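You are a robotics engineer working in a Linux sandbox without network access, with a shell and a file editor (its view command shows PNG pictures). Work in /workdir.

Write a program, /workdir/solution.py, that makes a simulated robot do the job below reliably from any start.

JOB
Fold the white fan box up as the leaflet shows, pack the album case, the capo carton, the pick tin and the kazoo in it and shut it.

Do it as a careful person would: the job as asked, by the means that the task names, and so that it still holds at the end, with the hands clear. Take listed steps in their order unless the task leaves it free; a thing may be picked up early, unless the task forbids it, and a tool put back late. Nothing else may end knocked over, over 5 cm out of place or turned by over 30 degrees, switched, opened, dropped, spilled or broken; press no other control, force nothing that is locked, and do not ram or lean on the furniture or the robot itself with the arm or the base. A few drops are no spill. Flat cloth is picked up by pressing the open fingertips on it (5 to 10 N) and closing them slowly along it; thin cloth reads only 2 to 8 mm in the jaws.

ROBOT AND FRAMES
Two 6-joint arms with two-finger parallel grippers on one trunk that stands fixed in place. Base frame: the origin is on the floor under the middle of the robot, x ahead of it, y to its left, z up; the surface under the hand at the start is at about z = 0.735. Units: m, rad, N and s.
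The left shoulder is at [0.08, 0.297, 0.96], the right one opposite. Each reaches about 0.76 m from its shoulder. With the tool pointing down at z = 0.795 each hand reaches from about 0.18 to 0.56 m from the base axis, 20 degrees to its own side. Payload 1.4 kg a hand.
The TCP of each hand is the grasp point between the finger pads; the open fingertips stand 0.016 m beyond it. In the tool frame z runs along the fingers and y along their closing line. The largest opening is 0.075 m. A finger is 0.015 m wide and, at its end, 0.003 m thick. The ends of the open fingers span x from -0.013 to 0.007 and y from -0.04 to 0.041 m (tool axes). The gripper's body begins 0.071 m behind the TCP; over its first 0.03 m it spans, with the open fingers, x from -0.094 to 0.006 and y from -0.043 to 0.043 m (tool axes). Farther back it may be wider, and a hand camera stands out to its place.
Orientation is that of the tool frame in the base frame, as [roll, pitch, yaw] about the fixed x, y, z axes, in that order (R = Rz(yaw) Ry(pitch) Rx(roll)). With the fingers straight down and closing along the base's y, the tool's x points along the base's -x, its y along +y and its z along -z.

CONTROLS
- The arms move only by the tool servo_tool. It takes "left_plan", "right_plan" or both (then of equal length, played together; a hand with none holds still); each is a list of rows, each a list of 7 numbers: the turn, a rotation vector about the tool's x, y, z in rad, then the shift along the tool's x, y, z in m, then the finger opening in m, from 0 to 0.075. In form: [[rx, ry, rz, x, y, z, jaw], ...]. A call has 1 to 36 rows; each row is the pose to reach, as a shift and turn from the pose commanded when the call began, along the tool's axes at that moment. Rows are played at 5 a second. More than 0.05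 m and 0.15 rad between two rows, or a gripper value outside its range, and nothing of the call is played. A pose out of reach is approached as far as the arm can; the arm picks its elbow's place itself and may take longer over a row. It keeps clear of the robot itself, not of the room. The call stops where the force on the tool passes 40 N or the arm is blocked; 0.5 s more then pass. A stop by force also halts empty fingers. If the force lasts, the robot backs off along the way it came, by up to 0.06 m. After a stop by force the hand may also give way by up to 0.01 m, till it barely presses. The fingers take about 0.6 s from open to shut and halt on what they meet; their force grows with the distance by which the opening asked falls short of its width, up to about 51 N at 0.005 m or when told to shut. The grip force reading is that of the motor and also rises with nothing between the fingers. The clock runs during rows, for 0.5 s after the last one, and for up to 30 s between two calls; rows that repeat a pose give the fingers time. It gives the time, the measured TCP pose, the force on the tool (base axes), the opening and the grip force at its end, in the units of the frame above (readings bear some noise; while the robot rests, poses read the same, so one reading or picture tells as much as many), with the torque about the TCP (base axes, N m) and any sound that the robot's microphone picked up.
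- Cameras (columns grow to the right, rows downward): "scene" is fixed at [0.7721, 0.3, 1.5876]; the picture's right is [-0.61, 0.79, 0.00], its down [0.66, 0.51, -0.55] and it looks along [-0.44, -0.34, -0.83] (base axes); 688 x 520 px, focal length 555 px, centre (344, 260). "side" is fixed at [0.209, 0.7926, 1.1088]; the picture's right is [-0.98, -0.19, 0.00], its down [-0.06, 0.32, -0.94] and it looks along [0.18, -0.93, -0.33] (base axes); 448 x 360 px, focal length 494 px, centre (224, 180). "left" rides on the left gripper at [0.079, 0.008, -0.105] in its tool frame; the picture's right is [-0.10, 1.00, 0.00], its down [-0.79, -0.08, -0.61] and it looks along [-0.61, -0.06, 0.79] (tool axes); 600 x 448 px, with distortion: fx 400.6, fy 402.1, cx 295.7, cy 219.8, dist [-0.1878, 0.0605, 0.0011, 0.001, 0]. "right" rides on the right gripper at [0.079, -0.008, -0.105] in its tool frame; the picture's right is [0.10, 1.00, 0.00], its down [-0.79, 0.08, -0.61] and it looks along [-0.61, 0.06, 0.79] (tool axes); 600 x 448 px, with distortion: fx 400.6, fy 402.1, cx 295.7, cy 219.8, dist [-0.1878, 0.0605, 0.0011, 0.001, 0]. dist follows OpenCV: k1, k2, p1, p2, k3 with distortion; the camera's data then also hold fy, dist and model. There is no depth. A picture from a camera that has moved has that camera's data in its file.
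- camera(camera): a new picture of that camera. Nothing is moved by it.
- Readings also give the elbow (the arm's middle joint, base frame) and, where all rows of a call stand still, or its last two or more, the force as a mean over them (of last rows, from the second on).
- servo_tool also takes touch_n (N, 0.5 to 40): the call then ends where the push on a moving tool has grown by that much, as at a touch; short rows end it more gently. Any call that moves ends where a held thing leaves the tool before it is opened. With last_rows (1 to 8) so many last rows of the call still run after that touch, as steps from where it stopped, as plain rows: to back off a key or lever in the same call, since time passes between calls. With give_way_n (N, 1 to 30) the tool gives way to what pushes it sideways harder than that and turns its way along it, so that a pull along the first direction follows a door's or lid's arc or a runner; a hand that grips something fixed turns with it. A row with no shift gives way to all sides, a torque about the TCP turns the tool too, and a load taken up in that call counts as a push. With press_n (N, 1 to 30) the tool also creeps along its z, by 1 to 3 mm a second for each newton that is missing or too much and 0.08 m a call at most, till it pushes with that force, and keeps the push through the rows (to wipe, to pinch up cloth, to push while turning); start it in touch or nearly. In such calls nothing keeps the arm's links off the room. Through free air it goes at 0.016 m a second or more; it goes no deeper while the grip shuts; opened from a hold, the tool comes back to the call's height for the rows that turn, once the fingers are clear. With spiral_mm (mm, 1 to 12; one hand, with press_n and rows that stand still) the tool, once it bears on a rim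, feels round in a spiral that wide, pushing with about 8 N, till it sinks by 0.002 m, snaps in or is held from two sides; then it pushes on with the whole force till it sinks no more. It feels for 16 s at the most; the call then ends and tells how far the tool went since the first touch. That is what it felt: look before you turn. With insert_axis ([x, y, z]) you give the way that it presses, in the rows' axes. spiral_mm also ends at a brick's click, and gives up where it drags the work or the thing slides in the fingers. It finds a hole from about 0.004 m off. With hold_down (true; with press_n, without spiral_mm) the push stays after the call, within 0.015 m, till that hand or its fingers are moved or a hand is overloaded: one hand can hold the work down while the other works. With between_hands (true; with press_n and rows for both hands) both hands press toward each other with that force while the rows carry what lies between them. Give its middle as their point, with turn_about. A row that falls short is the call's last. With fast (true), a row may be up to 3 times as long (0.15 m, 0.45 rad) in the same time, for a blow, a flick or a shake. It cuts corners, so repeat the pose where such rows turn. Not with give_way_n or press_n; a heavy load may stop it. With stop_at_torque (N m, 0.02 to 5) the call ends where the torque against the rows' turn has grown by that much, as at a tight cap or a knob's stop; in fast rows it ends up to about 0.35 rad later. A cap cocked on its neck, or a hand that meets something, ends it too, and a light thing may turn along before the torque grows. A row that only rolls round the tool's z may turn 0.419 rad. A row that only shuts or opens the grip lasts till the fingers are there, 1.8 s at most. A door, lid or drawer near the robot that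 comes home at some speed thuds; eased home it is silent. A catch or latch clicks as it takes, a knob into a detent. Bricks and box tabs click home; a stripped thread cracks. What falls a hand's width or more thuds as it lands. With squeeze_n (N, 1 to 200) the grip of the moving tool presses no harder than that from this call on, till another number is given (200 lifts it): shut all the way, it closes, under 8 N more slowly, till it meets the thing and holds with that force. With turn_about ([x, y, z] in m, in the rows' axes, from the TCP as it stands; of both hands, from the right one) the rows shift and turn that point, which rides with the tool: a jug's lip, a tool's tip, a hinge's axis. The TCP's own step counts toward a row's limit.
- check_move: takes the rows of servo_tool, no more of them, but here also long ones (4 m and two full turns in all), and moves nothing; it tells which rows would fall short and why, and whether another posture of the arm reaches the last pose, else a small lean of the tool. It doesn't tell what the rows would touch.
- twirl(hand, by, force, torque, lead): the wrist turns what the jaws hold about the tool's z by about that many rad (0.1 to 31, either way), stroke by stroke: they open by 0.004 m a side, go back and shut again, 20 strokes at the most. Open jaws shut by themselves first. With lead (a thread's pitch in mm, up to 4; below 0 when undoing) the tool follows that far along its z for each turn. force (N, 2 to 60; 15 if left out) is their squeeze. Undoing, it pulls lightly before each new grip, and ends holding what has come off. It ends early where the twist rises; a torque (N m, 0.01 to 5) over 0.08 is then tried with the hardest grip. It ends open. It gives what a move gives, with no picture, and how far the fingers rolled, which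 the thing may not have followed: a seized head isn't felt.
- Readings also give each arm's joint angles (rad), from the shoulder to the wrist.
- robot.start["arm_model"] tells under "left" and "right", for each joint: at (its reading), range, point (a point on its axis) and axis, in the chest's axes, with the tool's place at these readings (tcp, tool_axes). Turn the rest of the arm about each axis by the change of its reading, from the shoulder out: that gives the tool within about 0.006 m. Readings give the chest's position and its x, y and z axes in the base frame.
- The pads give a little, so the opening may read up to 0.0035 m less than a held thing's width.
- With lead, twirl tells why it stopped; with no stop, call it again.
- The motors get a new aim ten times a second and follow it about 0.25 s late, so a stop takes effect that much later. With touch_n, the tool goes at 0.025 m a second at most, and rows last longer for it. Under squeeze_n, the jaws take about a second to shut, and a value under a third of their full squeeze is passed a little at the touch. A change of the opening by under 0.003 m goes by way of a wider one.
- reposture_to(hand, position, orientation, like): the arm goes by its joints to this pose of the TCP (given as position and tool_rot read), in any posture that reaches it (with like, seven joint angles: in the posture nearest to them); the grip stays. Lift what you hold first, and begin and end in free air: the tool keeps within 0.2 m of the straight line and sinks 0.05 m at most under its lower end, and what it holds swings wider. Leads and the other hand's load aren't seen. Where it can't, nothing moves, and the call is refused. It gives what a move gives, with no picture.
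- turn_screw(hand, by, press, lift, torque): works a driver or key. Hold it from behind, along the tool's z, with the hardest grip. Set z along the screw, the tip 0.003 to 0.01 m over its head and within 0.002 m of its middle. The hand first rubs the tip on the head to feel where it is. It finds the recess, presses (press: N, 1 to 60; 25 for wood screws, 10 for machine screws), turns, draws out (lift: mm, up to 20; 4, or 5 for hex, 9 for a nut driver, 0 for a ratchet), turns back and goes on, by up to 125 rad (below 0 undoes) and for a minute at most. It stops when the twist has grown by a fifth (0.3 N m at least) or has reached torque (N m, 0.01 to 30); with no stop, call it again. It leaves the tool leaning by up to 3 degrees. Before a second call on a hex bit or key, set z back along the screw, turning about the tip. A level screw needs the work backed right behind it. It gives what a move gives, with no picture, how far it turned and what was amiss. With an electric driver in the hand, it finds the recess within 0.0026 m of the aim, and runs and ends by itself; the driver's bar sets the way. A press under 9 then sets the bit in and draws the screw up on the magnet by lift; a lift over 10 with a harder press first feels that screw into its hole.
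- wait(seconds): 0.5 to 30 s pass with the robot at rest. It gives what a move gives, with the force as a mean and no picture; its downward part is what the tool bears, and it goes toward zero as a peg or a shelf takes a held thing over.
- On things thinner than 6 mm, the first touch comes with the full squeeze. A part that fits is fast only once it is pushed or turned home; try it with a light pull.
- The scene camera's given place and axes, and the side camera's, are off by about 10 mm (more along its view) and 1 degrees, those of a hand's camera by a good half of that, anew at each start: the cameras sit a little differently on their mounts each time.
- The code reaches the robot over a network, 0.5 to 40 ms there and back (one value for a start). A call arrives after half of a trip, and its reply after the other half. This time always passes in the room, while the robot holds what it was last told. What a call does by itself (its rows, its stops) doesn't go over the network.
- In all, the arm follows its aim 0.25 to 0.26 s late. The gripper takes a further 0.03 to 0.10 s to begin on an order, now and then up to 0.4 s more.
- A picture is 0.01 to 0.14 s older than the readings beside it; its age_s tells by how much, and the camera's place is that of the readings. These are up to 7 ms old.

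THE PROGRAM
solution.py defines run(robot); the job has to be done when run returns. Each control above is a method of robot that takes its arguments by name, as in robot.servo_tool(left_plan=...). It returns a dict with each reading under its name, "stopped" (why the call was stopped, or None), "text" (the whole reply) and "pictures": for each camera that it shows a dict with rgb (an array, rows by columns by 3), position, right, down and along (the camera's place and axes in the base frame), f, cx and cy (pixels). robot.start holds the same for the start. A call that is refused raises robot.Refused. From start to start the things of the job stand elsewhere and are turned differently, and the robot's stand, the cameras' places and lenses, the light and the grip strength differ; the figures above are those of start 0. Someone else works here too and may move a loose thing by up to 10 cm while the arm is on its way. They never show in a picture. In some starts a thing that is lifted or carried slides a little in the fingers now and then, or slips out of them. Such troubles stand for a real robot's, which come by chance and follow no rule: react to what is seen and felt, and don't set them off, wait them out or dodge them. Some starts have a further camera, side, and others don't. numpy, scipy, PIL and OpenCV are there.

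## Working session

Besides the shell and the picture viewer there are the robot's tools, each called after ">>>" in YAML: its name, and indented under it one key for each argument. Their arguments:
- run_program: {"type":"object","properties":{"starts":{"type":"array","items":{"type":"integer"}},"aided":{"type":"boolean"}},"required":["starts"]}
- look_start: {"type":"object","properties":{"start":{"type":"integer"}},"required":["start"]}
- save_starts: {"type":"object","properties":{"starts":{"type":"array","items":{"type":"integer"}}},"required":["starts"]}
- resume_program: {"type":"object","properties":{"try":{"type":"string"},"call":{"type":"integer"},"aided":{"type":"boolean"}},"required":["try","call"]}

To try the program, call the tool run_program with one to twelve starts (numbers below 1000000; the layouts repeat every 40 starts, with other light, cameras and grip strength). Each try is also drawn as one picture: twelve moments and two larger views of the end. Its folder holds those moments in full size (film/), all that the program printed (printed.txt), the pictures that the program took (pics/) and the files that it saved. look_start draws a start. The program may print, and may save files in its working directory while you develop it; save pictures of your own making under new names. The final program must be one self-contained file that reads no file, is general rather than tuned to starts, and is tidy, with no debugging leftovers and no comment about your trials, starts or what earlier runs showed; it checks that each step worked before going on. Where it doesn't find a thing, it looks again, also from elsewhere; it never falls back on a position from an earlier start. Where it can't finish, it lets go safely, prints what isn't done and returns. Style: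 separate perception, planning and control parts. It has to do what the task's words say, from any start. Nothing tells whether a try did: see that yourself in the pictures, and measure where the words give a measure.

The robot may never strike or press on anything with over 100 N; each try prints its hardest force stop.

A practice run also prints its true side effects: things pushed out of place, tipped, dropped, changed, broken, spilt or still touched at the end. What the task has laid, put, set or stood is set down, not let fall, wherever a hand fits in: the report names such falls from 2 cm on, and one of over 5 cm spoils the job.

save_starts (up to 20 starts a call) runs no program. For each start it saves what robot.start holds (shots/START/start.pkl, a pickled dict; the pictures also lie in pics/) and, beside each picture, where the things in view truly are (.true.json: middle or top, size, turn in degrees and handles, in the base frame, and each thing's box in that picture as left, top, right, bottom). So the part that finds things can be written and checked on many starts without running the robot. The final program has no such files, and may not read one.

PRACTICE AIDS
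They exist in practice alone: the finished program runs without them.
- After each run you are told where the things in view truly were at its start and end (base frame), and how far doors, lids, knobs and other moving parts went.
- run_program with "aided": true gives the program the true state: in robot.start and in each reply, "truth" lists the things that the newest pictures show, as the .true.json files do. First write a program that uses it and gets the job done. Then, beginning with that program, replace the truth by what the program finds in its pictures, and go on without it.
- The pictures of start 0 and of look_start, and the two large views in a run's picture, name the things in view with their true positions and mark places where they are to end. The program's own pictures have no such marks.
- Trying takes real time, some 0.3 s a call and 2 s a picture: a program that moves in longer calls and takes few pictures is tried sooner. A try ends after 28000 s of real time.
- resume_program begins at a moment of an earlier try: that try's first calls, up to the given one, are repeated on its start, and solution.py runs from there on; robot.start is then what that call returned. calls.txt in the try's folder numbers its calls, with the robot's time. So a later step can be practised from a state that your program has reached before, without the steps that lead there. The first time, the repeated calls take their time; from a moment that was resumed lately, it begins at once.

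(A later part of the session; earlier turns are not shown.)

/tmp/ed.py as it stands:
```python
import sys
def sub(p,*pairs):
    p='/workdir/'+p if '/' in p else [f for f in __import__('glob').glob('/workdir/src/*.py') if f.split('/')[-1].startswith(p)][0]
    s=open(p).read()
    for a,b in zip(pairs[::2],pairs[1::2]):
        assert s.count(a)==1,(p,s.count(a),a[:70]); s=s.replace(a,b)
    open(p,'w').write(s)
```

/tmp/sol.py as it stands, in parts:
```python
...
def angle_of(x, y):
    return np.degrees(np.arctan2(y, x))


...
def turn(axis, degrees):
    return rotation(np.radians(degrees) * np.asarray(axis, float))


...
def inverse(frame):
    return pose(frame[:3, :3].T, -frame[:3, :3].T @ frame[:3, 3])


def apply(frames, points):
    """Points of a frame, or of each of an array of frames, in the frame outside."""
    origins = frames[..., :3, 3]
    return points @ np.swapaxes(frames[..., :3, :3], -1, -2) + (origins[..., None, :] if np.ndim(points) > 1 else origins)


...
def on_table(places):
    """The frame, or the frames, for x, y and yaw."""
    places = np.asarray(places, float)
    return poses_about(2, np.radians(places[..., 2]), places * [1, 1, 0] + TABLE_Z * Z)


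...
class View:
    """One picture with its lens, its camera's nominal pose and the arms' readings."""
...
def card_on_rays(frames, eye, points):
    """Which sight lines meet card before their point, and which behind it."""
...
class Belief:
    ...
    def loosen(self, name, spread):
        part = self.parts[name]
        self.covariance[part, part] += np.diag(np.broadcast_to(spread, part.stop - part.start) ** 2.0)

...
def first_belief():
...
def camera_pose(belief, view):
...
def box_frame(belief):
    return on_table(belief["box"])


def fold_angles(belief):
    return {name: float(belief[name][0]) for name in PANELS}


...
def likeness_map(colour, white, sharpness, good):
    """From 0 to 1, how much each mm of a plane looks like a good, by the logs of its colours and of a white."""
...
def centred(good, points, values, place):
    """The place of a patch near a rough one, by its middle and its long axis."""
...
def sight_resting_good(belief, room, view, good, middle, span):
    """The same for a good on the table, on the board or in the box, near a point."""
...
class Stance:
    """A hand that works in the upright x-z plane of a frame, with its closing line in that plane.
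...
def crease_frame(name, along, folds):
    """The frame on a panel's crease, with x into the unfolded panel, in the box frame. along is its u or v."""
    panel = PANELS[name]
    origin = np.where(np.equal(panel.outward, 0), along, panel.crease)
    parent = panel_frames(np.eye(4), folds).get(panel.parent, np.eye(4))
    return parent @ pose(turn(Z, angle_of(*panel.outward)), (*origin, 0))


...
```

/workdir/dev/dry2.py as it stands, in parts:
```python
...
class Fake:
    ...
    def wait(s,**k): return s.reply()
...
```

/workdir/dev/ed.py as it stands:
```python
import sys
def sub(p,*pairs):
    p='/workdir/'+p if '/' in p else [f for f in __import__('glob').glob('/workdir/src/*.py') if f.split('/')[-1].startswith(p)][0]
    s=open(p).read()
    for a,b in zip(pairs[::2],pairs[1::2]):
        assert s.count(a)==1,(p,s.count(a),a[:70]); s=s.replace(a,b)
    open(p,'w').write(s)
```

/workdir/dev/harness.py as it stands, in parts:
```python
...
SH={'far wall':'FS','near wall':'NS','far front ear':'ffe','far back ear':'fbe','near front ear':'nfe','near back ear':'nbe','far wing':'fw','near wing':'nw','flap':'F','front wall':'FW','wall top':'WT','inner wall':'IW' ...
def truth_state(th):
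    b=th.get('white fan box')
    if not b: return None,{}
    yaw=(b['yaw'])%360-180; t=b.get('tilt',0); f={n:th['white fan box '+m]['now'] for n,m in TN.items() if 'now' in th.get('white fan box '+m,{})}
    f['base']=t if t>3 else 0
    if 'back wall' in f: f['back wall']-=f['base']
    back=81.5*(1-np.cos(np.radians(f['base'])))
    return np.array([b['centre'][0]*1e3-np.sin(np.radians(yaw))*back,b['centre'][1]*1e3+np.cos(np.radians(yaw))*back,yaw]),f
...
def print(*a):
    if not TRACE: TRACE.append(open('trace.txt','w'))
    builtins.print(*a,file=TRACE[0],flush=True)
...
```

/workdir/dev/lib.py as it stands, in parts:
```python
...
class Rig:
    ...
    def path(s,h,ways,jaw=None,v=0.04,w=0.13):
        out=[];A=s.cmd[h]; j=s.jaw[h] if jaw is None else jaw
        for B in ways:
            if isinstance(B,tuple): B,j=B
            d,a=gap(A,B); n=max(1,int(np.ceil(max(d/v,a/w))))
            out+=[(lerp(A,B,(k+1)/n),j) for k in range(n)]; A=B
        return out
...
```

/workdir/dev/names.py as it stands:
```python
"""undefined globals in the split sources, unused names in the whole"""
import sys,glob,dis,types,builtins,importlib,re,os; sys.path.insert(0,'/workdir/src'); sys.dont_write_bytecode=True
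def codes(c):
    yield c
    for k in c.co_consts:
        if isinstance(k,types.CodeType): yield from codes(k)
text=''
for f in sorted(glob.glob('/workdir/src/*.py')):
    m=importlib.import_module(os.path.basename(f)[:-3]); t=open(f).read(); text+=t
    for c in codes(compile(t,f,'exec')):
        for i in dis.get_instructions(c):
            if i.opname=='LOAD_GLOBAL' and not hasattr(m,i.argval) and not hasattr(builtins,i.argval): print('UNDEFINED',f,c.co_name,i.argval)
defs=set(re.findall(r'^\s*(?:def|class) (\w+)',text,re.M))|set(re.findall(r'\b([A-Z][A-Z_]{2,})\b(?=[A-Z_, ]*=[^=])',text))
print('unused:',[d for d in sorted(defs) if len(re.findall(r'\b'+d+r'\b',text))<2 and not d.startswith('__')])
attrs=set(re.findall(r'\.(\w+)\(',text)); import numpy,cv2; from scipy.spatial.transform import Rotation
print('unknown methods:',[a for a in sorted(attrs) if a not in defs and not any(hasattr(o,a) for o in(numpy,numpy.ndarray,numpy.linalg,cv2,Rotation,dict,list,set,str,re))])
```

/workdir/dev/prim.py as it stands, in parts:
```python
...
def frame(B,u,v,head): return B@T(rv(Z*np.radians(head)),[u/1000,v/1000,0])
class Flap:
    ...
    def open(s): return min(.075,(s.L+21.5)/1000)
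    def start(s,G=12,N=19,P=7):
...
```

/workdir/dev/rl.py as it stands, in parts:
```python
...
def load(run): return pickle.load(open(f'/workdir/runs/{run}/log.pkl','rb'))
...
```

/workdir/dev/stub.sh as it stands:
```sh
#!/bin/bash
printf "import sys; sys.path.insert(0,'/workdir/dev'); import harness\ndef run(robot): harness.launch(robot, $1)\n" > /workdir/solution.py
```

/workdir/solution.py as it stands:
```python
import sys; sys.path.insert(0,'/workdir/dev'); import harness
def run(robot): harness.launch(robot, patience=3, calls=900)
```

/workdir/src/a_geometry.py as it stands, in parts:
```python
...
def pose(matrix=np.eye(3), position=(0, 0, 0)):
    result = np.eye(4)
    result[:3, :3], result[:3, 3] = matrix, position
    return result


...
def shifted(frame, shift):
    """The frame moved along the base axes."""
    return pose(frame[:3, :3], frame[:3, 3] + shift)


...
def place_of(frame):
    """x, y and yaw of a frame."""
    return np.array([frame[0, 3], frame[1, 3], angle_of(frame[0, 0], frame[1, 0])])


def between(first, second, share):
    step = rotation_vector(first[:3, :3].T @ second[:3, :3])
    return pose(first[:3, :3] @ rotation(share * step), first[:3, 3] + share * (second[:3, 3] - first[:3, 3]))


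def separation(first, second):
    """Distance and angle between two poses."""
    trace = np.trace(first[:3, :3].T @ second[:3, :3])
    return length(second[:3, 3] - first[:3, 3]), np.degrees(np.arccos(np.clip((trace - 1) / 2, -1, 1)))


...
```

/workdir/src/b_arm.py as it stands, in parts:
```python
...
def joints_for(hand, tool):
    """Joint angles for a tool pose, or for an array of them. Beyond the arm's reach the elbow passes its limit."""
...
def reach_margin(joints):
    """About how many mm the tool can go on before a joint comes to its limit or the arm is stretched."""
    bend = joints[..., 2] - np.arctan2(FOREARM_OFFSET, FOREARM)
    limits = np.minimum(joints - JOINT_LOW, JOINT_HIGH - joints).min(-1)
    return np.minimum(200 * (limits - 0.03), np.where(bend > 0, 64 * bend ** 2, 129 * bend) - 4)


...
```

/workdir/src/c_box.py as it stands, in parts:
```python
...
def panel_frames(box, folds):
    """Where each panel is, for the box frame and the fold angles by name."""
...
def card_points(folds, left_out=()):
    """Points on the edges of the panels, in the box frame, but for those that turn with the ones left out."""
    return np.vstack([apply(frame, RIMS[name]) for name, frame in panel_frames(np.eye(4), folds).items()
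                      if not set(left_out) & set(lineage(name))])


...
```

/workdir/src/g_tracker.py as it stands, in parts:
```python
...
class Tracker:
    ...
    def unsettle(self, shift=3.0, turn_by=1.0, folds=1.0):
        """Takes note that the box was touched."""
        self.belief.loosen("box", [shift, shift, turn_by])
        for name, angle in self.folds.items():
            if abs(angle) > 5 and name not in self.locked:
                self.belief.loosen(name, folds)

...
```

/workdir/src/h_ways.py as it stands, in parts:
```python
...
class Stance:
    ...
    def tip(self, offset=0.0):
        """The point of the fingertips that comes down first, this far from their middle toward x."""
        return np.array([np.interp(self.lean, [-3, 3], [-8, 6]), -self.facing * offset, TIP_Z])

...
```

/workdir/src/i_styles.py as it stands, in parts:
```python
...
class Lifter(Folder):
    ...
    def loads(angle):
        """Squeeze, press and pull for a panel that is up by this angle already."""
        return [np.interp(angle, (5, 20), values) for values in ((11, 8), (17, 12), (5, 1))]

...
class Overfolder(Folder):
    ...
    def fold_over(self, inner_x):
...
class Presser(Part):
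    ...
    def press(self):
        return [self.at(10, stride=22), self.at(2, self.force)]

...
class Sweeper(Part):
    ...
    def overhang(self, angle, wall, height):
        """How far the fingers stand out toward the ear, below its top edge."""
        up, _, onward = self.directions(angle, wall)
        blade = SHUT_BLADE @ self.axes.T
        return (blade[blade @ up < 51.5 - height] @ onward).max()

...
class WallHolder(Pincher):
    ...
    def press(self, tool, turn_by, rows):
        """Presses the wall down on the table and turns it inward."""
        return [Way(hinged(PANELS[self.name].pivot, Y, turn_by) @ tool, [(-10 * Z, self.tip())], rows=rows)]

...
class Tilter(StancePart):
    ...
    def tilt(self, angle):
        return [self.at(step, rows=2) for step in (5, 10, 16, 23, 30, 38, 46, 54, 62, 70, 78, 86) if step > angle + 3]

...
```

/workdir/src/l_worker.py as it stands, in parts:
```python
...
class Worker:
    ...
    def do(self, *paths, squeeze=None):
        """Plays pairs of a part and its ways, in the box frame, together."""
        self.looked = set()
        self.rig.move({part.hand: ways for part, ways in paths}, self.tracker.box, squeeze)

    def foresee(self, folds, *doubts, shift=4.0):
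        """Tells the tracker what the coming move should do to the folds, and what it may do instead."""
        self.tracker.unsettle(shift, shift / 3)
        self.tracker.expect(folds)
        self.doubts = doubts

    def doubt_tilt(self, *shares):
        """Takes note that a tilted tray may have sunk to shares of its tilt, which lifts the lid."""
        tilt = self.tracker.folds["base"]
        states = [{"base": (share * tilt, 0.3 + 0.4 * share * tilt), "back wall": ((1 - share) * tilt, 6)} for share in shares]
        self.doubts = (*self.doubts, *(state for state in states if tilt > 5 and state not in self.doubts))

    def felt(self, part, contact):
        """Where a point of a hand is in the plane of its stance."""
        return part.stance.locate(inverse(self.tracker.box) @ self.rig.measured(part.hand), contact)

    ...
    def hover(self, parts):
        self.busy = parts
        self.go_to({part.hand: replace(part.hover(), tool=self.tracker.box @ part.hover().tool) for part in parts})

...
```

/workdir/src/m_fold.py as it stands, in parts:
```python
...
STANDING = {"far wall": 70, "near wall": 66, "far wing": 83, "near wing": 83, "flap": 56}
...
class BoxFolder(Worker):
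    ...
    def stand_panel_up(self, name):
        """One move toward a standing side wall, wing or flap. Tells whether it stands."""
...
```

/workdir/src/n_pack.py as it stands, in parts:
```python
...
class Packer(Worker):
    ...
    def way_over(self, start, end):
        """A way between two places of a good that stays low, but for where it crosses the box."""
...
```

```bash
cd /workdir; PYTHONPATH=dev:$PYTHONPATH python - <<'E'
from ed import sub
sub('g_go','''    # A patch that tapers has its middle between its ends.
    axis = turn(Z, place[2])[:2, 1]
    ends = np.percentile((points[weights > 0.5 * weights.max(), :2] - place[:2]) @ axis, (1, 99))
    return place + np.r_[ends.mean() * axis, 0]
''','''    return place, weights > 0.5 * weights.max()


def completed(good, points, is_patch, is_hidden, place, eye):
    """The place of a good by the ends of its patch, which may taper or be hidden on one side."""
    axes, sight = turn(Z, place[2])[:2, :2], np.r_[place[:2], good.tint_height] - eye
    local, shift = (points[:, :2] - place[:2]) @ axes, np.zeros(2)
    sizes = good.size[:2] + 2 * (good.size[2] - good.tint_height) * np.abs(sight[:2] @ axes / sight[2])
    for axis in (0, 1):
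        ends = np.percentile(local[is_patch, axis], (1, 99))
        in_line = np.abs(local[:, 1 - axis]) < good.size[1 - axis] / 2
        cut = [2 * is_hidden[strip].sum() > strip.sum()
               for strip in (in_line & (np.abs(local[:, axis] - beyond) < 3) for beyond in ends + [-8, 8])]
        shift[axis] = ends.mean() + max(0, sizes[axis] - np.ptp(ends)) / 2 * (int(cut[1]) - int(cut[0]))
    return place + np.r_[axes @ shift, 0]
''','''    values, cells = (array[::FINE_CELL, ::FINE_CELL] for array in (likeness_map(*looks, good) * seen, cells))
''','''    values, cells, seen = (array[::FINE_CELL, ::FINE_CELL] for array in (likeness_map(*looks, good) * seen, cells, seen))
''','''    place = centred(good, cells[near], values[near], place)
''','''    place, is_patch = centred(good, cells[near], values[near], place)
    eye = apply(inverse(frame), camera_pose(belief, view)[:3, 3])
    behind_card, _ = card_on_rays(panel_frames(inverse(frame) @ box_frame(belief), fold_angles(belief)), eye, cells[near])
    place = completed(good, cells[near], is_patch, behind_card | ~seen[near], place, eye)
''','''    """The place of a patch near a rough one, by its middle and its long axis."""''','''    """The place of a patch near a rough one, by its middle and its long axis, and the points that belong to it."""''')
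E
cat > dev/t_inbox.py <<'E'
"""t_inbox.py srcdir: error of sightings in the box frame, in box and on the board"""
import sys,pickle,glob; sys.path[:0]=[sys.argv[1],'/workdir/dev']; sys.dont_write_bytecode=True
from o_job import *
import harness
np.set_printoptions(precision=0,suppress=True,linewidth=200)
E={}
for a in sys.argv[2:]:
  for run in sorted(glob.glob(f'/workdir/runs/{a}')):
    L=[l for l in pickle.load(open(run+'/log.pkl','rb'))['looks'] if 'good' in l]
    if not L: continue
    room=pickle.load(open(sorted(p for p in glob.glob(run+'/*.pkl') if 'log' not in p)[0],'rb'))['room']
    for l in L:
        B=pickle.loads(l['tracker'])['belief']; cam,(pic,rd)=l['views'][0]; v=View(cam,dict(pic,rgb=cv2.imdecode(pic['rgb'],1)),rd); g=GOODS[l['good']]
        t=l['th'].get(g.name); tb=harness.truth_state(l['th'])[0]
        if not t or t.get('tilt',0)>5: continue
        s=sight_resting_good(B,room,v,g,l['middle'],l['span'])
        if not s: continue
        q=apply(inverse(on_table(tb)),np.array(t['centre'])*1e3); inb=np.abs(q[:2]).max()<100
        e=apply(inverse(box_frame(B)),s.frame[:3,3])[:2]-q[:2]
        E.setdefault((g.name,inb,l['span']>150),[]).append(e)
for k in sorted(E):
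    e=np.array(E[k]); print(k,len(e),'mean',e.mean(0),'sd',e.std(0),'worst',np.sort(np.linalg.norm(e,axis=1))[-5:])
E
(python dev/t_inbox.py /workdir/runs/101_start38/src '097*' '101*' > /tmp/a.txt &  python dev/t_inbox.py /workdir/src '097*' '101*' > /tmp/b.txt; wait); cat /tmp/a.txt; echo; cat /tmp/b.txt
```

```text
('album case', np.False_, False) 36 mean [1. 1.] sd [4. 4.] worst [ 8.  9.  9. 10. 11.]
('album case', np.False_, True) 16 mean [-3.  1.] sd [5. 2.] worst [ 4.  4.  5. 14. 15.]
('album case', np.True_, False) 14 mean [ 1. -3.] sd [2. 2.] worst [5. 5. 5. 6. 7.]
('album case', np.True_, True) 9 mean [1. 5.] sd [6. 6.] worst [10. 10. 11. 14. 15.]
('capo carton', np.False_, False) 30 mean [-1. -3.] sd [4. 4.] worst [ 8.  9.  9. 12. 13.]
('capo carton', np.False_, True) 14 mean [-0. -2.] sd [6. 3.] worst [ 5.  7. 11. 13. 16.]
('capo carton', np.True_, False) 21 mean [16.  1.] sd [11.  2.] worst [22. 24. 28. 38. 42.]
('capo carton', np.True_, True) 11 mean [ 8. -6.] sd [11.  3.] worst [ 6.  8. 21. 29. 32.]
('kazoo', np.False_, False) 21 mean [-4. -4.] sd [3. 5.] worst [10. 11. 12. 13. 16.]
('kazoo', np.False_, True) 14 mean [ 1. -8.] sd [6. 7.] worst [ 9. 14. 18. 22. 29.]
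('kazoo', np.True_, False) 10 mean [  0. -17.] sd [2. 4.] worst [19. 19. 20. 21. 22.]
('kazoo', np.True_, True) 11 mean [ 4. -5.] sd [5. 5.] worst [ 9. 11. 14. 17. 18.]
('pick tin', np.False_, False) 32 mean [-3.  0.] sd [4. 3.] worst [ 6. 10. 11. 12. 13.]
('pick tin', np.False_, True) 15 mean [-3.  1.] sd [4. 2.] worst [ 4.  4.  4.  9. 14.]
('pick tin', np.True_, False) 10 mean [ 0. -2.] sd [1. 1.] worst [3. 3. 3. 4. 4.]
('pick tin', np.True_, True) 11 mean [1. 1.] sd [6. 3.] worst [ 4.  5.  5. 11. 15.]

('album case', np.False_, False) 36 mean [0. 1.] sd [3. 4.] worst [ 8.  9.  9. 10. 11.]
('album case', np.False_, True) 16 mean [-3.  1.] sd [5. 2.] worst [ 4.  5.  5. 14. 15.]
('album case', np.True_, False) 14 mean [ 1. -3.] sd [3. 2.] worst [5. 5. 5. 6. 7.]
('album case', np.True_, True) 9 mean [1. 3.] sd [6. 5.] worst [ 6.  7.  9. 11. 15.]
('capo carton', np.False_, False) 30 mean [-1. -2.] sd [4. 4.] worst [ 8.  8.  9.  9. 12.]
('capo carton', np.False_, True) 14 mean [ 0. -2.] sd [6. 3.] worst [ 5.  7. 12. 13. 15.]
('capo carton', np.True_, False) 21 mean [7. 1.] sd [11.  2.] worst [ 6.  7. 14. 38. 42.]
('capo carton', np.True_, True) 11 mean [ 2. -5.] sd [10.  2.] worst [ 6.  7.  8.  9. 32.]
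('kazoo', np.False_, False) 21 mean [-2.  4.] sd [3. 4.] worst [ 9. 10. 10. 11. 14.]
('kazoo', np.False_, True) 14 mean [-1. -1.] sd [6. 3.] worst [ 5.  8.  9. 10. 19.]
('kazoo', np.True_, False) 10 mean [ 1. -6.] sd [2. 5.] worst [ 7.  7.  7. 14. 16.]
('kazoo', np.True_, True) 11 mean [ 5. -7.] sd [6. 4.] worst [11. 12. 13. 14. 20.]
('pick tin', np.False_, False) 32 mean [-3.  0.] sd [4. 3.] worst [ 6. 10. 11. 12. 13.]
('pick tin', np.False_, True) 15 mean [-3.  1.] sd [4. 2.] worst [ 4.  4.  4.  9. 14.]
('pick tin', np.True_, False) 10 mean [ 0. -2.] sd [1. 1.] worst [3. 3. 3. 4. 4.]
('pick tin', np.True_, True) 11 mean [-1.  0.] sd [3. 3.] worst [5. 5. 5. 6. 9.]
```

```bash
cd /workdir; python dev/rg.py 101_start39 425 429 436 434; python dev/rg.py 101_start39 429 436 >/dev/null
```

```text
425 0.77 [ 1.  5. -0.]
429 0.68 [38.  2.  1.]
436 0.71 [34.  3.  1.]
434 0.81 [-1.  5. -1.]
```

View /workdir/dev/v/a.png

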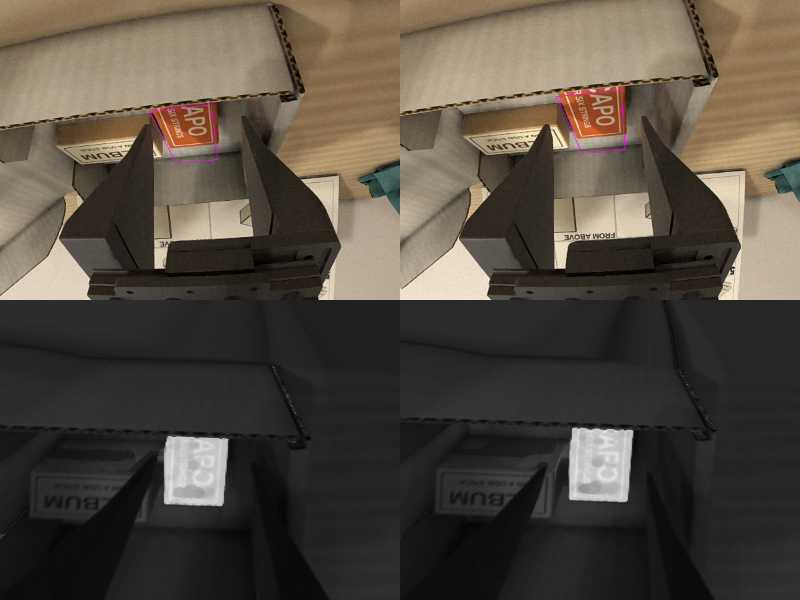

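```bash
cd /workdir; PYTHONPATH=dev:$PYTHONPATH python - <<'E'
from ed import sub
sub('g_go','''        in_line = np.abs(local[:, 1 - axis]) < good.size[1 - axis] / 2
        cut = [2 * is_hidden[strip].sum() > strip.sum()
               for strip in (in_line & (np.abs(local[:, axis] - beyond) < 3) for beyond in ends + [-8, 8])]
        shift[axis] = ends.mean() + max(0, sizes[axis] - np.ptp(ends)) / 2 * (int(cut[1]) - int(cut[0]))
''','''        lack, in_line = max(0, sizes[axis] - np.ptp(ends)), np.abs(local[:, 1 - axis]) < good.size[1 - axis] / 2
        beyond = [in_line & (np.abs(local[:, axis] - middle) < lack / 2) for middle in ends + [-lack / 2, lack / 2]]
        before, after = (is_hidden[strip].sum() / (strip.sum() + 1) for strip in beyond)
        shift[axis] = ends.mean() + lack / 2 * (after - before) / max(after + before, 0.3)
''')
E
python dev/t_inbox.py /workdir/src '097*' '101*'
```

```text
('album case', np.False_, False) 36 mean [0. 1.] sd [3. 4.] worst [ 9. 10. 10. 11. 11.]
('album case', np.False_, True) 16 mean [-3.  1.] sd [5. 2.] worst [ 4.  5.  5. 14. 15.]
('album case', np.True_, False) 14 mean [ 1. -3.] sd [3. 2.] worst [5. 5. 5. 6. 7.]
('album case', np.True_, True) 9 mean [2. 3.] sd [5. 5.] worst [ 6.  7.  9. 11. 15.]
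('capo carton', np.False_, False) 30 mean [-1. -2.] sd [4. 4.] worst [7. 8. 8. 9. 9.]
('capo carton', np.False_, True) 14 mean [ 0. -2.] sd [6. 4.] worst [ 5.  7. 12. 13. 15.]
('capo carton', np.True_, False) 21 mean [4. 1.] sd [3. 2.] worst [6. 7. 7. 8. 8.]
('capo carton', np.True_, True) 11 mean [ 0. -5.] sd [4. 2.] worst [ 6.  6.  9.  9. 10.]
('kazoo', np.False_, False) 21 mean [-2.  5.] sd [3. 4.] worst [ 9.  9. 10. 11. 14.]
('kazoo', np.False_, True) 14 mean [-1. -1.] sd [6. 3.] worst [ 5.  8.  9. 10. 19.]
('kazoo', np.True_, False) 10 mean [  1. -12.] sd [2. 5.] worst [14. 14. 15. 18. 18.]
('kazoo', np.True_, True) 11 mean [ 6. -5.] sd [6. 3.] worst [ 8.  8.  9. 17. 20.]
('pick tin', np.False_, False) 32 mean [-3.  0.] sd [4. 3.] worst [ 6. 10. 11. 12. 13.]
('pick tin', np.False_, True) 15 mean [-2.  1.] sd [4. 2.] worst [ 3.  4.  4.  9. 14.]
('pick tin', np.True_, False) 10 mean [ 0. -2.] sd [1. 1.] worst [3. 3. 3. 4. 4.]
('pick tin', np.True_, True) 11 mean [-2.  1.] sd [3. 3.] worst [5. 5. 5. 6. 8.]
```

```bash
cd /workdir; sed -n 128,143p src/a_geometry.py; PYTHONPATH=dev:$PYTHONPATH python - <<'E'
from ed import sub
sub('n_','''    def way_over(self, start, end):
        """A way between two places of a good that stays low, but for where it crosses the box."""
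        tools, ways = [handler.at(HIGH_CARRY - handler.rest[2, 3]).tool for handler in (start, end)], []
        for share in np.linspace(0, 1, 3 + int(separation(*tools)[0] / 35)):
            tool = between(*tools, share)
            gap = np.linalg.norm(card_points(self.tracker.folds)[:, :2] - tool[:2, 3], axis=1).min()
            ways.append(Way(shifted(tool, np.interp(gap, (95, 130), (0, LOW_CARRY - HIGH_CARRY)) * Z), stride=25))
        return [start.at(3, (0, 0), rows=2), start.at(22, stride=12), replace(ways[0], stride=12), *ways[1:], Way(rows=2)]

''','','self.way_over(picker, placer)','self.planner.way_over(picker, placer)',
'''LOW_CARRY, HIGH_CARRY = 45.0, 74.0     # heights of a good's underside over the other goods and over the box's walls


''','''
''')
sub('j_','''PARKED = {''','''LOW_CARRY, HIGH_CARRY = 45.0, 74.0     # heights of a good's underside over the other goods and over the box's walls
PARKED = {''','''    def rate(self, tasks, place):''','''    def way_over(self, start, end):
        """A way between two places of a good that stays low but over the box, and turns the way that the wrist can."""
        tools = [handler.at(HIGH_CARRY - handler.rest[2, 3]).tool for handler in (start, end)]
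        spin = place_of(tools[1] @ inverse(tools[0]))[2]
        path = max((spun_between(*tools, degrees) for degrees in (spin, spin - 360 * np.sign(spin))),
                   key=lambda poses: min(-40, reach_margin(joints_for(start.hand, self.tracker.box @ poses)).min()))
        gaps = np.linalg.norm(card_points(self.tracker.folds)[:, :2] - path[:, None, :2, 3], axis=-1).min(1)
        first, *ways = (Way(shifted(tool, dip * Z), stride=25)
                        for tool, dip in zip(path, np.interp(gaps, (95, 130), (0, LOW_CARRY - HIGH_CARRY))))
        return [start.at(3, (0, 0), rows=2), start.at(22, stride=12), replace(first, stride=12), *ways, Way(rows=2)]

    def rate(self, tasks, place):''','''def hand_points(opening):''','''def spun_between(first, last, degrees):
    """Poses on the straight way between two, of whose turn so many degrees are about the vertical."""
    unspun = pose(turn(Z, -degrees) @ last[:3, :3], last[:3, 3])
    shares = np.linspace(0, 1, 3 + int(max(separation(first, last)[0] / 35, abs(degrees) / 20)))
    poses = np.array([between(first, unspun, share) for share in shares])
    poses[:, :3, :3] = [turn(Z, share * degrees) for share in shares] @ poses[:, :3, :3]
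    return poses


def hand_points(opening):''')
sub('d_','(-26, 34, 90)','(-21, 34, 90)')
E
```

```text
def place_of(frame):
    """x, y and yaw of a frame."""
    return np.array([frame[0, 3], frame[1, 3], angle_of(frame[0, 0], frame[1, 0])])


def between(first, second, share):
    step = rotation_vector(first[:3, :3].T @ second[:3, :3])
    return pose(first[:3, :3] @ rotation(share * step), first[:3, 3] + share * (second[:3, 3] - first[:3, 3]))


def separation(first, second):
    """Distance and angle between two poses."""
    trace = np.trace(first[:3, :3].T @ second[:3, :3])
    return length(second[:3, 3] - first[:3, 3]), np.degrees(np.arccos(np.clip((trace - 1) / 2, -1, 1)))
```

```bash
cd /workdir; python - <<'E'
import sys,pickle,glob; sys.path[:0]=['/workdir/src','/workdir/dev']; sys.dont_write_bytecode=True
from o_job import *
from harness import SH
for run in sorted(glob.glob('runs/097*')+glob.glob('runs/098*')+glob.glob('runs/101*')):
    L=pickle.load(open(run+'/log.pkl','rb')); out=[]; C=L['calls']; prev={}
    for i,c in enumerate(C):
        if c['name']=='wait' and c['at'] and c['at'][0].startswith('fold_ear'):
            tf=c['truth'][1]; n=max(EARS,key=lambda n:tf[n])
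            if 'back' not in n: continue
            j=i+1
            while j<len(C)-1 and C[j]['name']!='camera': j+=1
            while j<len(C)-1 and C[j]['name']=='camera': j+=1
            b=first_belief(); b.mean[:]=C[j]['belief']
            out.append(f"{SH[n]} {tf[n]:.0f}>{C[j-1]['truth'][1][n]:.0f} est{b[n][0]:.0f}")
    t=[c for c in C if c['at'] and c['at'][0].startswith('tilt_tray')]
    if t: out.append('at tilt '+' '.join(f"{t[0]['truth'][1][n]:.0f}" for n in EARS[:2])+' T '+' '.join(f"{c['truth'][1]['base']:.0f}" for c in t if c['name']=='wait'))
    if out: print(run[5:],' | '.join(out))
E
sed -n '/^back wall/,$p' runs/101_start12/trace.txt | cut -c1-200;  python dev/lc.py 101_start12 213 226 | cut -c1-250
```

```text
097_start1 nbe 142>84 est84 | fbe 142>84 est84 | at tilt 82 83 T 81
097_start13 nbe 142>84 est82 | fbe 142>84 est84 | at tilt 83 83 T 88
097_start19 nbe 140>82 est82 | fbe 143>84 est84 | at tilt 82 83 T 87
097_start2 nbe 150>88 est88 | fbe 139>82 est81 | at tilt 88 80 T 86 88
097_start3 nbe 142>83 est83 | fbe 140>82 est83 | at tilt 83 82 T 88 90
097_start5 nbe 143>84 est83 | fbe 141>83 est82 | at tilt 84 82 T 86
097_start6 nbe 139>82 est82 | fbe 145>86 est87 | at tilt 81 85 T 84 89
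097_start7 nbe 143>84 est85 | fbe 138>81 est81 | at tilt 84 77 T 76 89 89
098_start11 nbe 142>84 est83 | fbe 142>84 est84 | at tilt 83 83 T 82
098_start14 nbe 138>81 est81 | fbe 145>85 est85
098_start2 nbe 150>89 est89 | fbe 140>82 est82 | at tilt 88 81 T 87
098_start25 nbe 143>84 est84 | fbe 139>82 est82 | at tilt 84 81 T 80
098_start35 nbe 128>74 est75 | fbe 135>79 est79
098_start36 nbe 140>83 est82 | fbe 142>83 est84 | at tilt 82 83 T 90
098_start38 nbe 140>82 est84 | fbe 145>85 est85 | at tilt 82 85 T 73
098_start7 nbe 143>84 est85 | fbe 138>81 est82 | at tilt 84 80 T 83 88
098_start9 nbe 143>84 est83 | fbe 145>86 est86 | at tilt 84 85 T 83
101_start12 nbe 140>82 est82 | fbe 148>88 est82 | at tilt 82 86 T 
101_start19 nbe 139>82 est82 | fbe 143>84 est84 | at tilt 81 84 T 89 88
101_start26 nbe 139>82 est75 | fbe 138>81 est81 | at tilt 81 80 T 89
101_start27 nbe 138>81 est82 | fbe 143>84 est86 | at tilt 81 83 T 83
101_start28 nbe 137>80 est79 | fbe 146>86 est85 | at tilt 80 85 T 0 87
101_start35 nbe 130>76 est79 | fbe 140>82 est82 | at tilt 76 81 T 13 5
101_start38 nbe 141>83 est82 | fbe 143>84 est83 | at tilt 82 84 T 87
101_start39 nbe 142>83 est83 | fbe 143>84 est84 | at tilt 83 83 T 87 89
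back wall @208 t520
 [214] l+r box [ 371 -194    0] e[  2.3 -11.3  -3. ] WT=82/81 IW=98/98 nfe=90/90
   Tilter-l(f-1 l18) Presser-r(y31 14 33)
  [217] ['tilt_tray:258'] stopped in row 24 (left hand): the arm was blocked (hand on something outside); the commanded pose is now the measured one
  interrupted: stopped in row 24 (left hand): the arm was blocked (hand on 
 [222] sc+l+r box [ 373 -195    1] e[  3.9 -12.8  -2.5] BW=22/22 fbe=87/87
   Tilter-l(f-1 l18) Presser-r(y29 15 25)
 [231] sc+l box [ 373 -194    0] e[  4.2 -12.1  -2.6] T=22/22 BW=0/0
  [233] ['tilt_tray:258'] stopped in row 16 (left hand): the arm was blocked (hand on something outside); the commanded pose is now the measured one
  interrupted: stopped in row 16 (left hand): the arm was blocked (hand on 
 [238] sc+l+r box [ 373 -195    0] e[  4.4 -12.6  -2.5] T=0/0 BW=27/27
 [247] sc+l box [ 374 -195    0] e[  4.4 -12.8  -2.7] T=26/26 BW=0/0
  [249] ['tilt_tray:258'] stopped in row 16 (left hand): the arm was blocked (hand on something outside); the commanded pose is now the measured one
  interrupted: stopped in row 16 (left hand): the arm was blocked (hand on 
impatient
end @ 254
215 tilt_tray:249 t533  L tip[ -5. 108.  96.] aim[ -4. 107.  97.] F[ 1. -1. -0.] w2.1 g0 R tip[  -9. -110.    5.] aim[  -2. -107.    6.] F[-2. -1. 13.] w0.9 g0 | [ 369. -183.    3.] e [  2. -11.  -3.]  
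216 tilt_tray:257 t536  L tip[-6. 83. 32.] aim[-4. 87. 30.] F[-2.  6.  2.] w1.9 g0 R tip[  -9. -109.    5.] aim[  -2. -107.    6.] F[ 0. -1. 14.] w1.0 g0 | [ 369. -183.    3.] e [  2. -11.  -3.]  
217 tilt_tray:258 t542  L tip[   1. -106.  175.] aim[ -4. -96. 166.] F[-1. -0.  1.] w2.1 g0 R tip[  -8. -107.    8.] aim[  -2. -107.    6.] F[ 0. -1.  1.] w1.3 g0 | [ 368. -183.    3.] e [  3. -11.  -3.] nbe=89 T=82 stopped in row 24 (left hand): the
218 insist:30 t546  L tip[-17. -66. 236.] aim[-15. -70. 247.] F[-0.  0. -1.] w27.1 g0 R tip[  -8. -107.    8.] aim[  -8. -107.    8.] F[ 1. -1.  1.] w1.3 g0 | [ 369. -182.    3.] e [  3. -12.  -3.] nbe=82 T=24 
219 insist:30 t550  R tip[ -19. -132.   88.] aim[ -19. -134.   88.] F[-1.  1. -1.] w26.0 g0 | [ 369. -182.    3.] e [  2. -12.  -3.] BW=22 T=0 
223 tilt_tray:247 t554  L tip[-19. -66. 239.] aim[-17. -70. 247.] F[-0.  0. -0.] w27.1 g0 R tip[ -21. -131.   88.] aim[ -22. -133.   88.] F[1. 1. 0.] w26.0 g0 | [ 369. -182.    3.] e [  4. -13.  -2.]  
224 tilt_tray:247 t555  R tip[  -2. -159.  154.] aim[  -1. -160.  153.] F[-1. -0.  0.] w2.0 g0 | [ 369. -182.    3.] e [  4. -13.  -2.]  
225 tilt_tray:247 t556  L tip[-20. -66. 239.] aim[-17. -70. 247.] F[ 1. -2.  0.] w27.1 g0 | [ 369. -182.    3.] e [  4. -13.  -2.]  
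226 tilt_tray:247 t559  L tip[-35.  86. 156.] aim[-34.  86. 158.] F[ 0. -1. -1.] w2.2 g0 R tip[  -1. -159.  154.] aim[  -1. -160.  153.] F[ 0. -0.  0.] w2.0 g0 | [ 369. -182.    3.] e [  4. -13.  -2.]  
```

```bash
cd /workdir; PYTHONPATH=dev:$PYTHONPATH python - <<'E'
from ed import sub
sub('i_','''    SWEEP = ((20, 9, 20), (45, 10, 28), (70, 8, 35), (95, 1, 35), (115, -5, 33), (135, -5, 30), (140, -5, 30))
''','''    SWEEP = ((20, 9, 20), (45, 10, 28), (70, 8, 35), (95, 1, 35), (115, -5, 33), (135, -5, 30))
''','''        overhangs = [self.overhang(angle, WALLS_UP[self.works[0]] + 3, 21) / 30 for angle in (10, 45, 80)]
''','''        # A back ear that stands less far in digs into the back wall when that comes up.
        self.farthest, self.rest, self.least = (140, 83, 74) if "front" in name else (148, 87, 81)
        overhangs = [self.overhang(angle, WALLS_UP[self.works[0]] + 3, 21) / 30 for angle in (10, 45, 80)]
''','''        return [self.at(ear, min(wall + give, 91), height, stride=15) for ear, give, height in self.SWEEP if ear > angle]
''','''        """An ear that has sprung back too far is taken farther round."""
        stages = (*self.SWEEP, (self.farthest + 9 * (angle > 65), *self.SWEEP[-1][1:]))
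        return [self.at(ear, min(wall + give, 91), height, stride=15) for ear, give, height in stages if ear > angle]
''','''for angle in (90, 105, 120, 135, 148, 158):''','''for angle in (90, 105, 120, 135, 148, 158, 164):''',
'''*self.fold_over(self.stand)[1::2]]''','''*self.fold_over(self.stand)[::2]]''',
'''        return [self.at(17, self.angle, stride=22), self.at(17, self.angle + 2, jaw=0, rows=6)]
''','''        """Card is spared a bend back, but an upright wall mustn't come to lean in, where the lid's wing has to pass."""
        angle = min(self.angle + 2, 87.5) if "wall" in self.name else self.angle + 2
        return [self.at(17, self.angle, stride=22), self.at(17, angle, jaw=0, rows=6)]
''','''    def let_go(self):
        return [self.at(angle, push=3, rows=2) for angle in (78, 70, 62, 54, 47)] + [self.at(47, 5, 0, rows=2), self.at(47, 45, 0)]

    def preview(self):
        return [self.hover(), self.at(self.start, 22, 0), self.at(40), self.at(86), self.let_go()[-1]]
''','''    @staticmethod
    def angle_at(tip):
        return angle_of(*(tip + [END_CREASE, -1.5])) - angle_of(164.5, 30)

    def let_go(self, angle):
        return [self.at(step, push=3, rows=2) for step in (78, 70, 62, 54, 47) if step < angle] + [
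            self.at(47, 5, 0, rows=2), self.at(47, 45, 0)]

    def preview(self):
        return [self.hover(), self.at(self.start, 22, 0), self.at(40), self.at(86), self.let_go(86)[-1]]
''')
sub('j_','''    alongs = {"wall": (-20, 25, -50), "wing": (-220,), "flap": (-10, 30, -40)}[name.split()[-1]]
    lean_cost = {Lifter: 0.5, Bender: 0.15, Overfolder: 0.5}[kind]
    parts = [kind(name, Stance(hand, crease_frame(name, along, folds), facing, lean), lean_cost * abs(lean) + order)
             for hand in HANDS for order, along in enumerate(alongs) for facing in (-1, 1) for lean in (0, 10, 20, -10)]
''','''    """At the flap, the side to which the fingers widen keeps off the wings."""
    alongs = {facing: {"wall": (-20, 25, -50), "wing": (-220,), "flap": facing * np.array([-12, -38, 8])}[name.split()[-1]]
              for facing in (-1, 1)}
    lean_cost = {Lifter: 0.5, Bender: 0.15, Overfolder: 0.5}[kind]
    parts = [kind(name, Stance(hand, crease_frame(name, along, folds), facing, lean), lean_cost * abs(lean) + order)
             for hand in HANDS for facing in (-1, 1) for order, along in enumerate(alongs[facing]) for lean in (0, 10, 20, -10)]
''','''WINGS_UP = {"far wing": 90, "near wing": 90, "flap": 66}''','''WINGS = ("near wing", "far wing")
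WINGS_UP = {**dict.fromkeys(WINGS, 91), "flap": 66}''','for name in ("near wing", "far wing", "flap"):','for name in (*WINGS, "flap"):')
sub('m_','''        self.foresee({name: (83, 6), wall''','''        self.foresee({name: (sweeper.rest, 6), wall''','''        if self.angle(name) < 74:
            self.failed.append(sweeper)
        return self.angle(name) >= 74''','''        if self.angle(name) < 74:
            self.failed.append(sweeper)
        return self.angle(name) > sweeper.least''','''        self.do((tilter, tilter.tilt(angle)))
        self.rig.wait(10)
        self.do((tilter, tilter.let_go()))
''','''        try:
            self.do((tilter, tilter.tilt(angle)))
        except Interrupted:
            if tilter.angle_at(self.felt(tilter, tilter.tip(-4))) < 70:
                raise
            self.do((holder, holder.press()[-1:]))
        self.rig.wait(10)
        self.do((tilter, tilter.let_go(tilter.angle_at(self.felt(tilter, tilter.tip(-4))))))
''','"far wing": 83, "near wing": 83','"far wing": 85, "near wing": 85','self.foresee({name: (89, 6)}, {name: (angle, 3)}','self.foresee({name: (91, 6)}, {name: (angle, 3)}',
'''        self.doubt_tilt(0, 0.5)
''','''        self.doubt_tilt(0, 0.5)
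        self.tracker.unsettle(0, 0, 2)
''','''    def is_off_the_table(self, name):''','''    def check_wings(self, _):
        """Folds the wings once more if the work on the flap has bent them back."""
        return all(self.angle(name) > STANDING[name] - 2 or self.stand_panel_up(name) for name in WINGS)

    def is_off_the_table(self, name):''')
sub('o_','''for name in ("near wing", "far wing", "flap")]
''','''for name in (*WINGS, "flap")] + [("wings", self.check_wings, 6)]
''')
E
sed -n '/def reposture/,/def commands/p' src/k_control.py >/dev/null; python dev/names.py; cat dev/dry2.py; cat dev/build.py
```

```text
unused: ['run']
unknown methods: ['camera', 'default_rng', 'group', 'product', 'reposture_to', 'servo_tool', 'standard_normal']
"""dry run: ideal robot, expectations come true"""
import sys,pickle,time,traceback; sys.path[:0]=['/workdir/src','/workdir/dev']
import o_job as J
from o_job import *
from harness import describe
np.set_printoptions(precision=0,suppress=True,linewidth=200)
rooms=pickle.load(open('/workdir/dev/rooms.pkl','rb'))
class Fake:
    Refused=ValueError
    def __init__(s,k):
        s.start=pickle.load(open(f'/workdir/shots/{k}/start.pkl','rb')); s.n=0; s.warn={}
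    def reply(s):
        r=dict(stopped=None,text='heard: click',time=0); s.n+=1
        for h in HANDS:
            a=s.job.rig.arms[h]; M=Posture(h,a.joints).tool
            r.update({h+'_position':M[:3,3]/1000,h+'_tool_rot':Rotation.from_matrix(M[:3,:3]).as_euler('xyz'),h+'_width':s.width(h,a)/1000,h+'_grip_force':40})
        return r
    def width(s,h,a):
        f=[x.name for x in traceback.extract_stack()]
        return max(a.jaw,70) if 'lift_flat' in f else 50 if 'overfold' in f else max(a.jaw,2.4)
    def servo_tool(s,**k):
        rig=s.job.rig; where=[x.name for x in traceback.extract_stack() if x.filename.endswith(('m_fold.py','n_pack.py','l_worker.py'))and x.name not in('do',)][-1]
        Q={}
        for h in HANDS:
            if h+'_plan' in k:
                rows=np.array(k[h+'_plan']); assert len(rows)<=36 and np.isfinite(rows).all()
                M=np.array([s.cmd[h]@pose(rotation(r[:3]),r[3:6]*1000) for r in rows]); 
                for A,B in zip([s.cmd[h],*M],M): d,a=separation(A,B); assert d<50 and a<8.59,(d,a)
                s.cmd[h]=M[-1]; Q[h]=joints_for(h,M)
        n=len(next(iter(Q.values())))
        P={h:Posture(h,Q[h] if h in Q else np.tile(joints_for(h,s.cmd[h]),(n,1))) for h in HANDS}
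        for key,v,lim in [('arms',arm_distance(P['left'],P['right']).min(),12)]+[(w+h[0],v,l) for h in Q for w,v,l in(('plate',body_distance(P[h].tool).min(),8),('reach',reach_margin(Q[h]).min(),-4))]:
            if v<lim: s.warn[where+':'+key]=min(round(v),s.warn.get(where+':'+key,99))
        return s.reply()
    def wait(s,**k): return s.reply()
    def reposture_to(s,hand,position,orientation):
        M=pose(Rotation.from_euler('xyz',orientation).as_matrix(),np.array(position)*1000); s.__dict__.setdefault('cmd',{})[hand]=M; s.job.rig.arms[hand].joints=joints_for(hand,M); return s.reply()
import json,glob
def TR(k):
    o=[]
    for f in glob.glob(f'/workdir/shots/{k}/**/*scene*.true.json',recursive=True): d=json.load(open(f)); o+=d if isinstance(d,list) else d.get('things',d.get('truth'))
    return o
def dry(k,verbose):
    F=Fake(k); job=Job(F); F.job=job; room,tr=rooms[k]; out=[]; t=time.time(); pics=[0]
    def view(c): pics[0]+=1
    job.rig.view=view; job.tracker.correct=lambda v,d=():True; job.tracker.gauge=lambda v:True
    def find(*sp): job.tracker.belief.reset('box',tr,1)
    job.find_box=find
    def mr(v): job.planner.room=room
    job.map_room=mr
    carry=job.carry
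    def carried(g): r=carry(g); out.append('>%.0f,%.0f,%.0f'%tuple(job.tracker.belief['box'])); return r
    job.carry=carried; ins=job.insist
    def step(n,s,tr_):
        if n in GOODS:
            job.make_room(n,[job.planner.stages[o][0] for o in list(GOODS)[list(GOODS).index(n):]]); t=[t for t in TR(k) if t['name']==n]
            p=t and job.planner.plan_handling(GOODS[n],pose(turn(Z,t[0]['yaw']+90),(*np.array(t[0]['centre'][:2])*1e3,744))); out.append('|'+n[0]+':'+(' '.join(describe(x)[8:] for x in p) if p else 'NONE' if t else '?')); return
        if n=='contents': return
        out.append('|'+''.join(w[0] for w in n.split())); ins(n,s,tr_)
    job.insist=step; gr=job.get_ready
    def ready(task):
        w,p=job.choose(task); d=' '.join(map(describe,p))+' %.0f'%w
        if (verbose or w<8) and d!=out[-1]: out.append(d)
        return gr(task)
    job.get_ready=ready
    if hasattr(J,'Goods'): import dry_goods; dry_goods.patch(job,J,k)
    try: job.work()
    except (Unfinished,Interrupted) as e: out.append('FAIL '+str(e))
    print(k,'e%.0f by%.0f'%(room.edge,room.board[1,3]),tr,' '.join(out),F.warn,'calls',F.n,'pics',pics[0],'t%.0f'%(time.time()-t),flush=True)
if __name__=='__main__':
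    for k in sys.argv[2:]: dry(int(k),int(sys.argv[1]))
import glob,re,sys
out=[]
for f in sorted(glob.glob('/workdir/src/*.py')):
    t=re.sub(r'^from [a-z]_\w+ import \*\n','',open(f).read(),flags=re.M); out.append(t.strip('\n'))
open(sys.argv[1] if len(sys.argv)>1 else '/workdir/solution.py','w').write('\n\n\n'.join(out)+'\n')
```

```bash
cd /workdir; PYTHONPATH=dev:$PYTHONPATH python - <<'E'
from ed import sub
sub('m_','''        self.tracker.unsettle(0, 0, 2)
''','''        for name in WINGS:
            self.tracker.belief.loosen(name, 2 * (self.angle(name) > 60))
''')
E
(python dev/dry2.py 0 15 26 28 > /tmp/a.txt 2>&1 & python dev/dry2.py 0 30 38 19 > /tmp/b.txt 2>&1; wait); cat /tmp/a.txt /tmp/b.txt
```

```text
15 e140 by141 [ 286. -248.    2.] |fw |nw >395,-220,0 |nbe |fbe |ffe |nfe |fw |wt >395,-145,-0 |iw |bw |nw |fw |f |w |t |a:l(f-1 l29 t0) l(f-1 l29 t12) |c:l(f-1 l22 t0) l(f-1 l22 t0) |p:l(f-1 l15 t-12) l(f-1 l15 t18) |k:l(f-1 l29 t0) l(f-1 l29 t12) |l {'go_to:arms': 5} calls 207 pics 95 t43
26 e140 by220 [ 320. -114.   -8.] |fw |nw >395,-170,0 |nbe |fbe |ffe >420,-145,10 |nfe |fw |wt >420,-95,10 |iw |bw |nw |fw |f |w |t |a:l(f-1 l29 t0) l(f-1 l29 t6) |c:l(f-1 l15 t0) l(f-1 l15 t0) |p:l(f1 l14 t-12) l(f-1 l22 t0) |k:l(f-1 l29 t0) l(f-1 l29 t6) |l {} calls 215 pics 98 t51
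28 e290 by87 [ 494. -272.  -23.] |fw |nw >398,-221,-23 |nbe >420,-295,-0 |fbe |ffe |nfe |fw |wt >445,-170,-30 |iw |bw |nw >370,-120,20 |fw |f |w |t |a:l(f-1 l29 t0) l(f-1 l29 t0) |c:l(f-1 l15 t6) l(f-1 l15 t0) |p:l(f-1 l22 t0) l(f-1 l22 t0) |k:l(f-1 l29 t12) l(f-1 l29 t0) |l >395,-120,-0 {} calls 223 pics 103 t33
30 e140 by170 [ 280. -201.    9.] |fw |nw >395,-220,0 |nbe |fbe |ffe |nfe |fw |wt >395,-120,-0 |iw |bw |nw |fw |f |w |t |a:l(f-1 l29 t0) l(f-1 l29 t6) |c:l(f-1 l15 t0) l(f-1 l15 t0) |p:l(f-1 l15 t-12) l(f-1 l15 t12) |k:l(f-1 l29 t0) l(f-1 l29 t6) |l {} calls 207 pics 95 t45
38 e190 by76 [ 382. -326.    6.] |fw |nw |nbe |fbe |ffe >370,-320,-10 |nfe |fw |wt >420,-170,-30 |iw |bw |nw >370,-145,10 |fw |f |w |t |a:l(f-1 l29 t0) l(f-1 l29 t6) |c:l(f-1 l15 t0) l(f-1 l15 t0) |p:l(f-1 l29 t0) l(f-1 l29 t0) |k:l(f-1 l29 t0) l(f-1 l29 t6) |l {'pinch:plater': 4, 'raise_front_wall:plater': -3} calls 213 pics 99 t27
19 e340 by92 [ 471. -325.   -7.] |fw >422,-270,-7 |nw >444,-320,-7 >444,-320,-7 >444,-320,-7 >444,-320,-7 >445,-220,-7 >445,-220,-7 Bender-r(f1 l-10) 1 |nbe |fbe |ffe >470,-320,30 |nfe |fw >470,-295,0 |wt >445,-170,-10 |iw |bw |nw >395,-145,10 |fw |f |w |t |a:l(f-1 l29 t0) l(f-1 l29 t12) |c:l(f-1 l22 t12) l(f-1 l22 t0) |p:l(f-1 l29 t0) l(f-1 l29 t0) |k:l(f-1 l29 t30) l(f-1 l29 t12) |l {'go_to:arms': 3} calls 230 pics 107 t35
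```

```bash
cd /workdir; python dev/names.py; dev/stub.sh "patience=3, calls=900"
```

```text
unused: ['run']
unknown methods: ['camera', 'default_rng', 'group', 'product', 'reposture_to', 'servo_tool', 'standard_normal']
```

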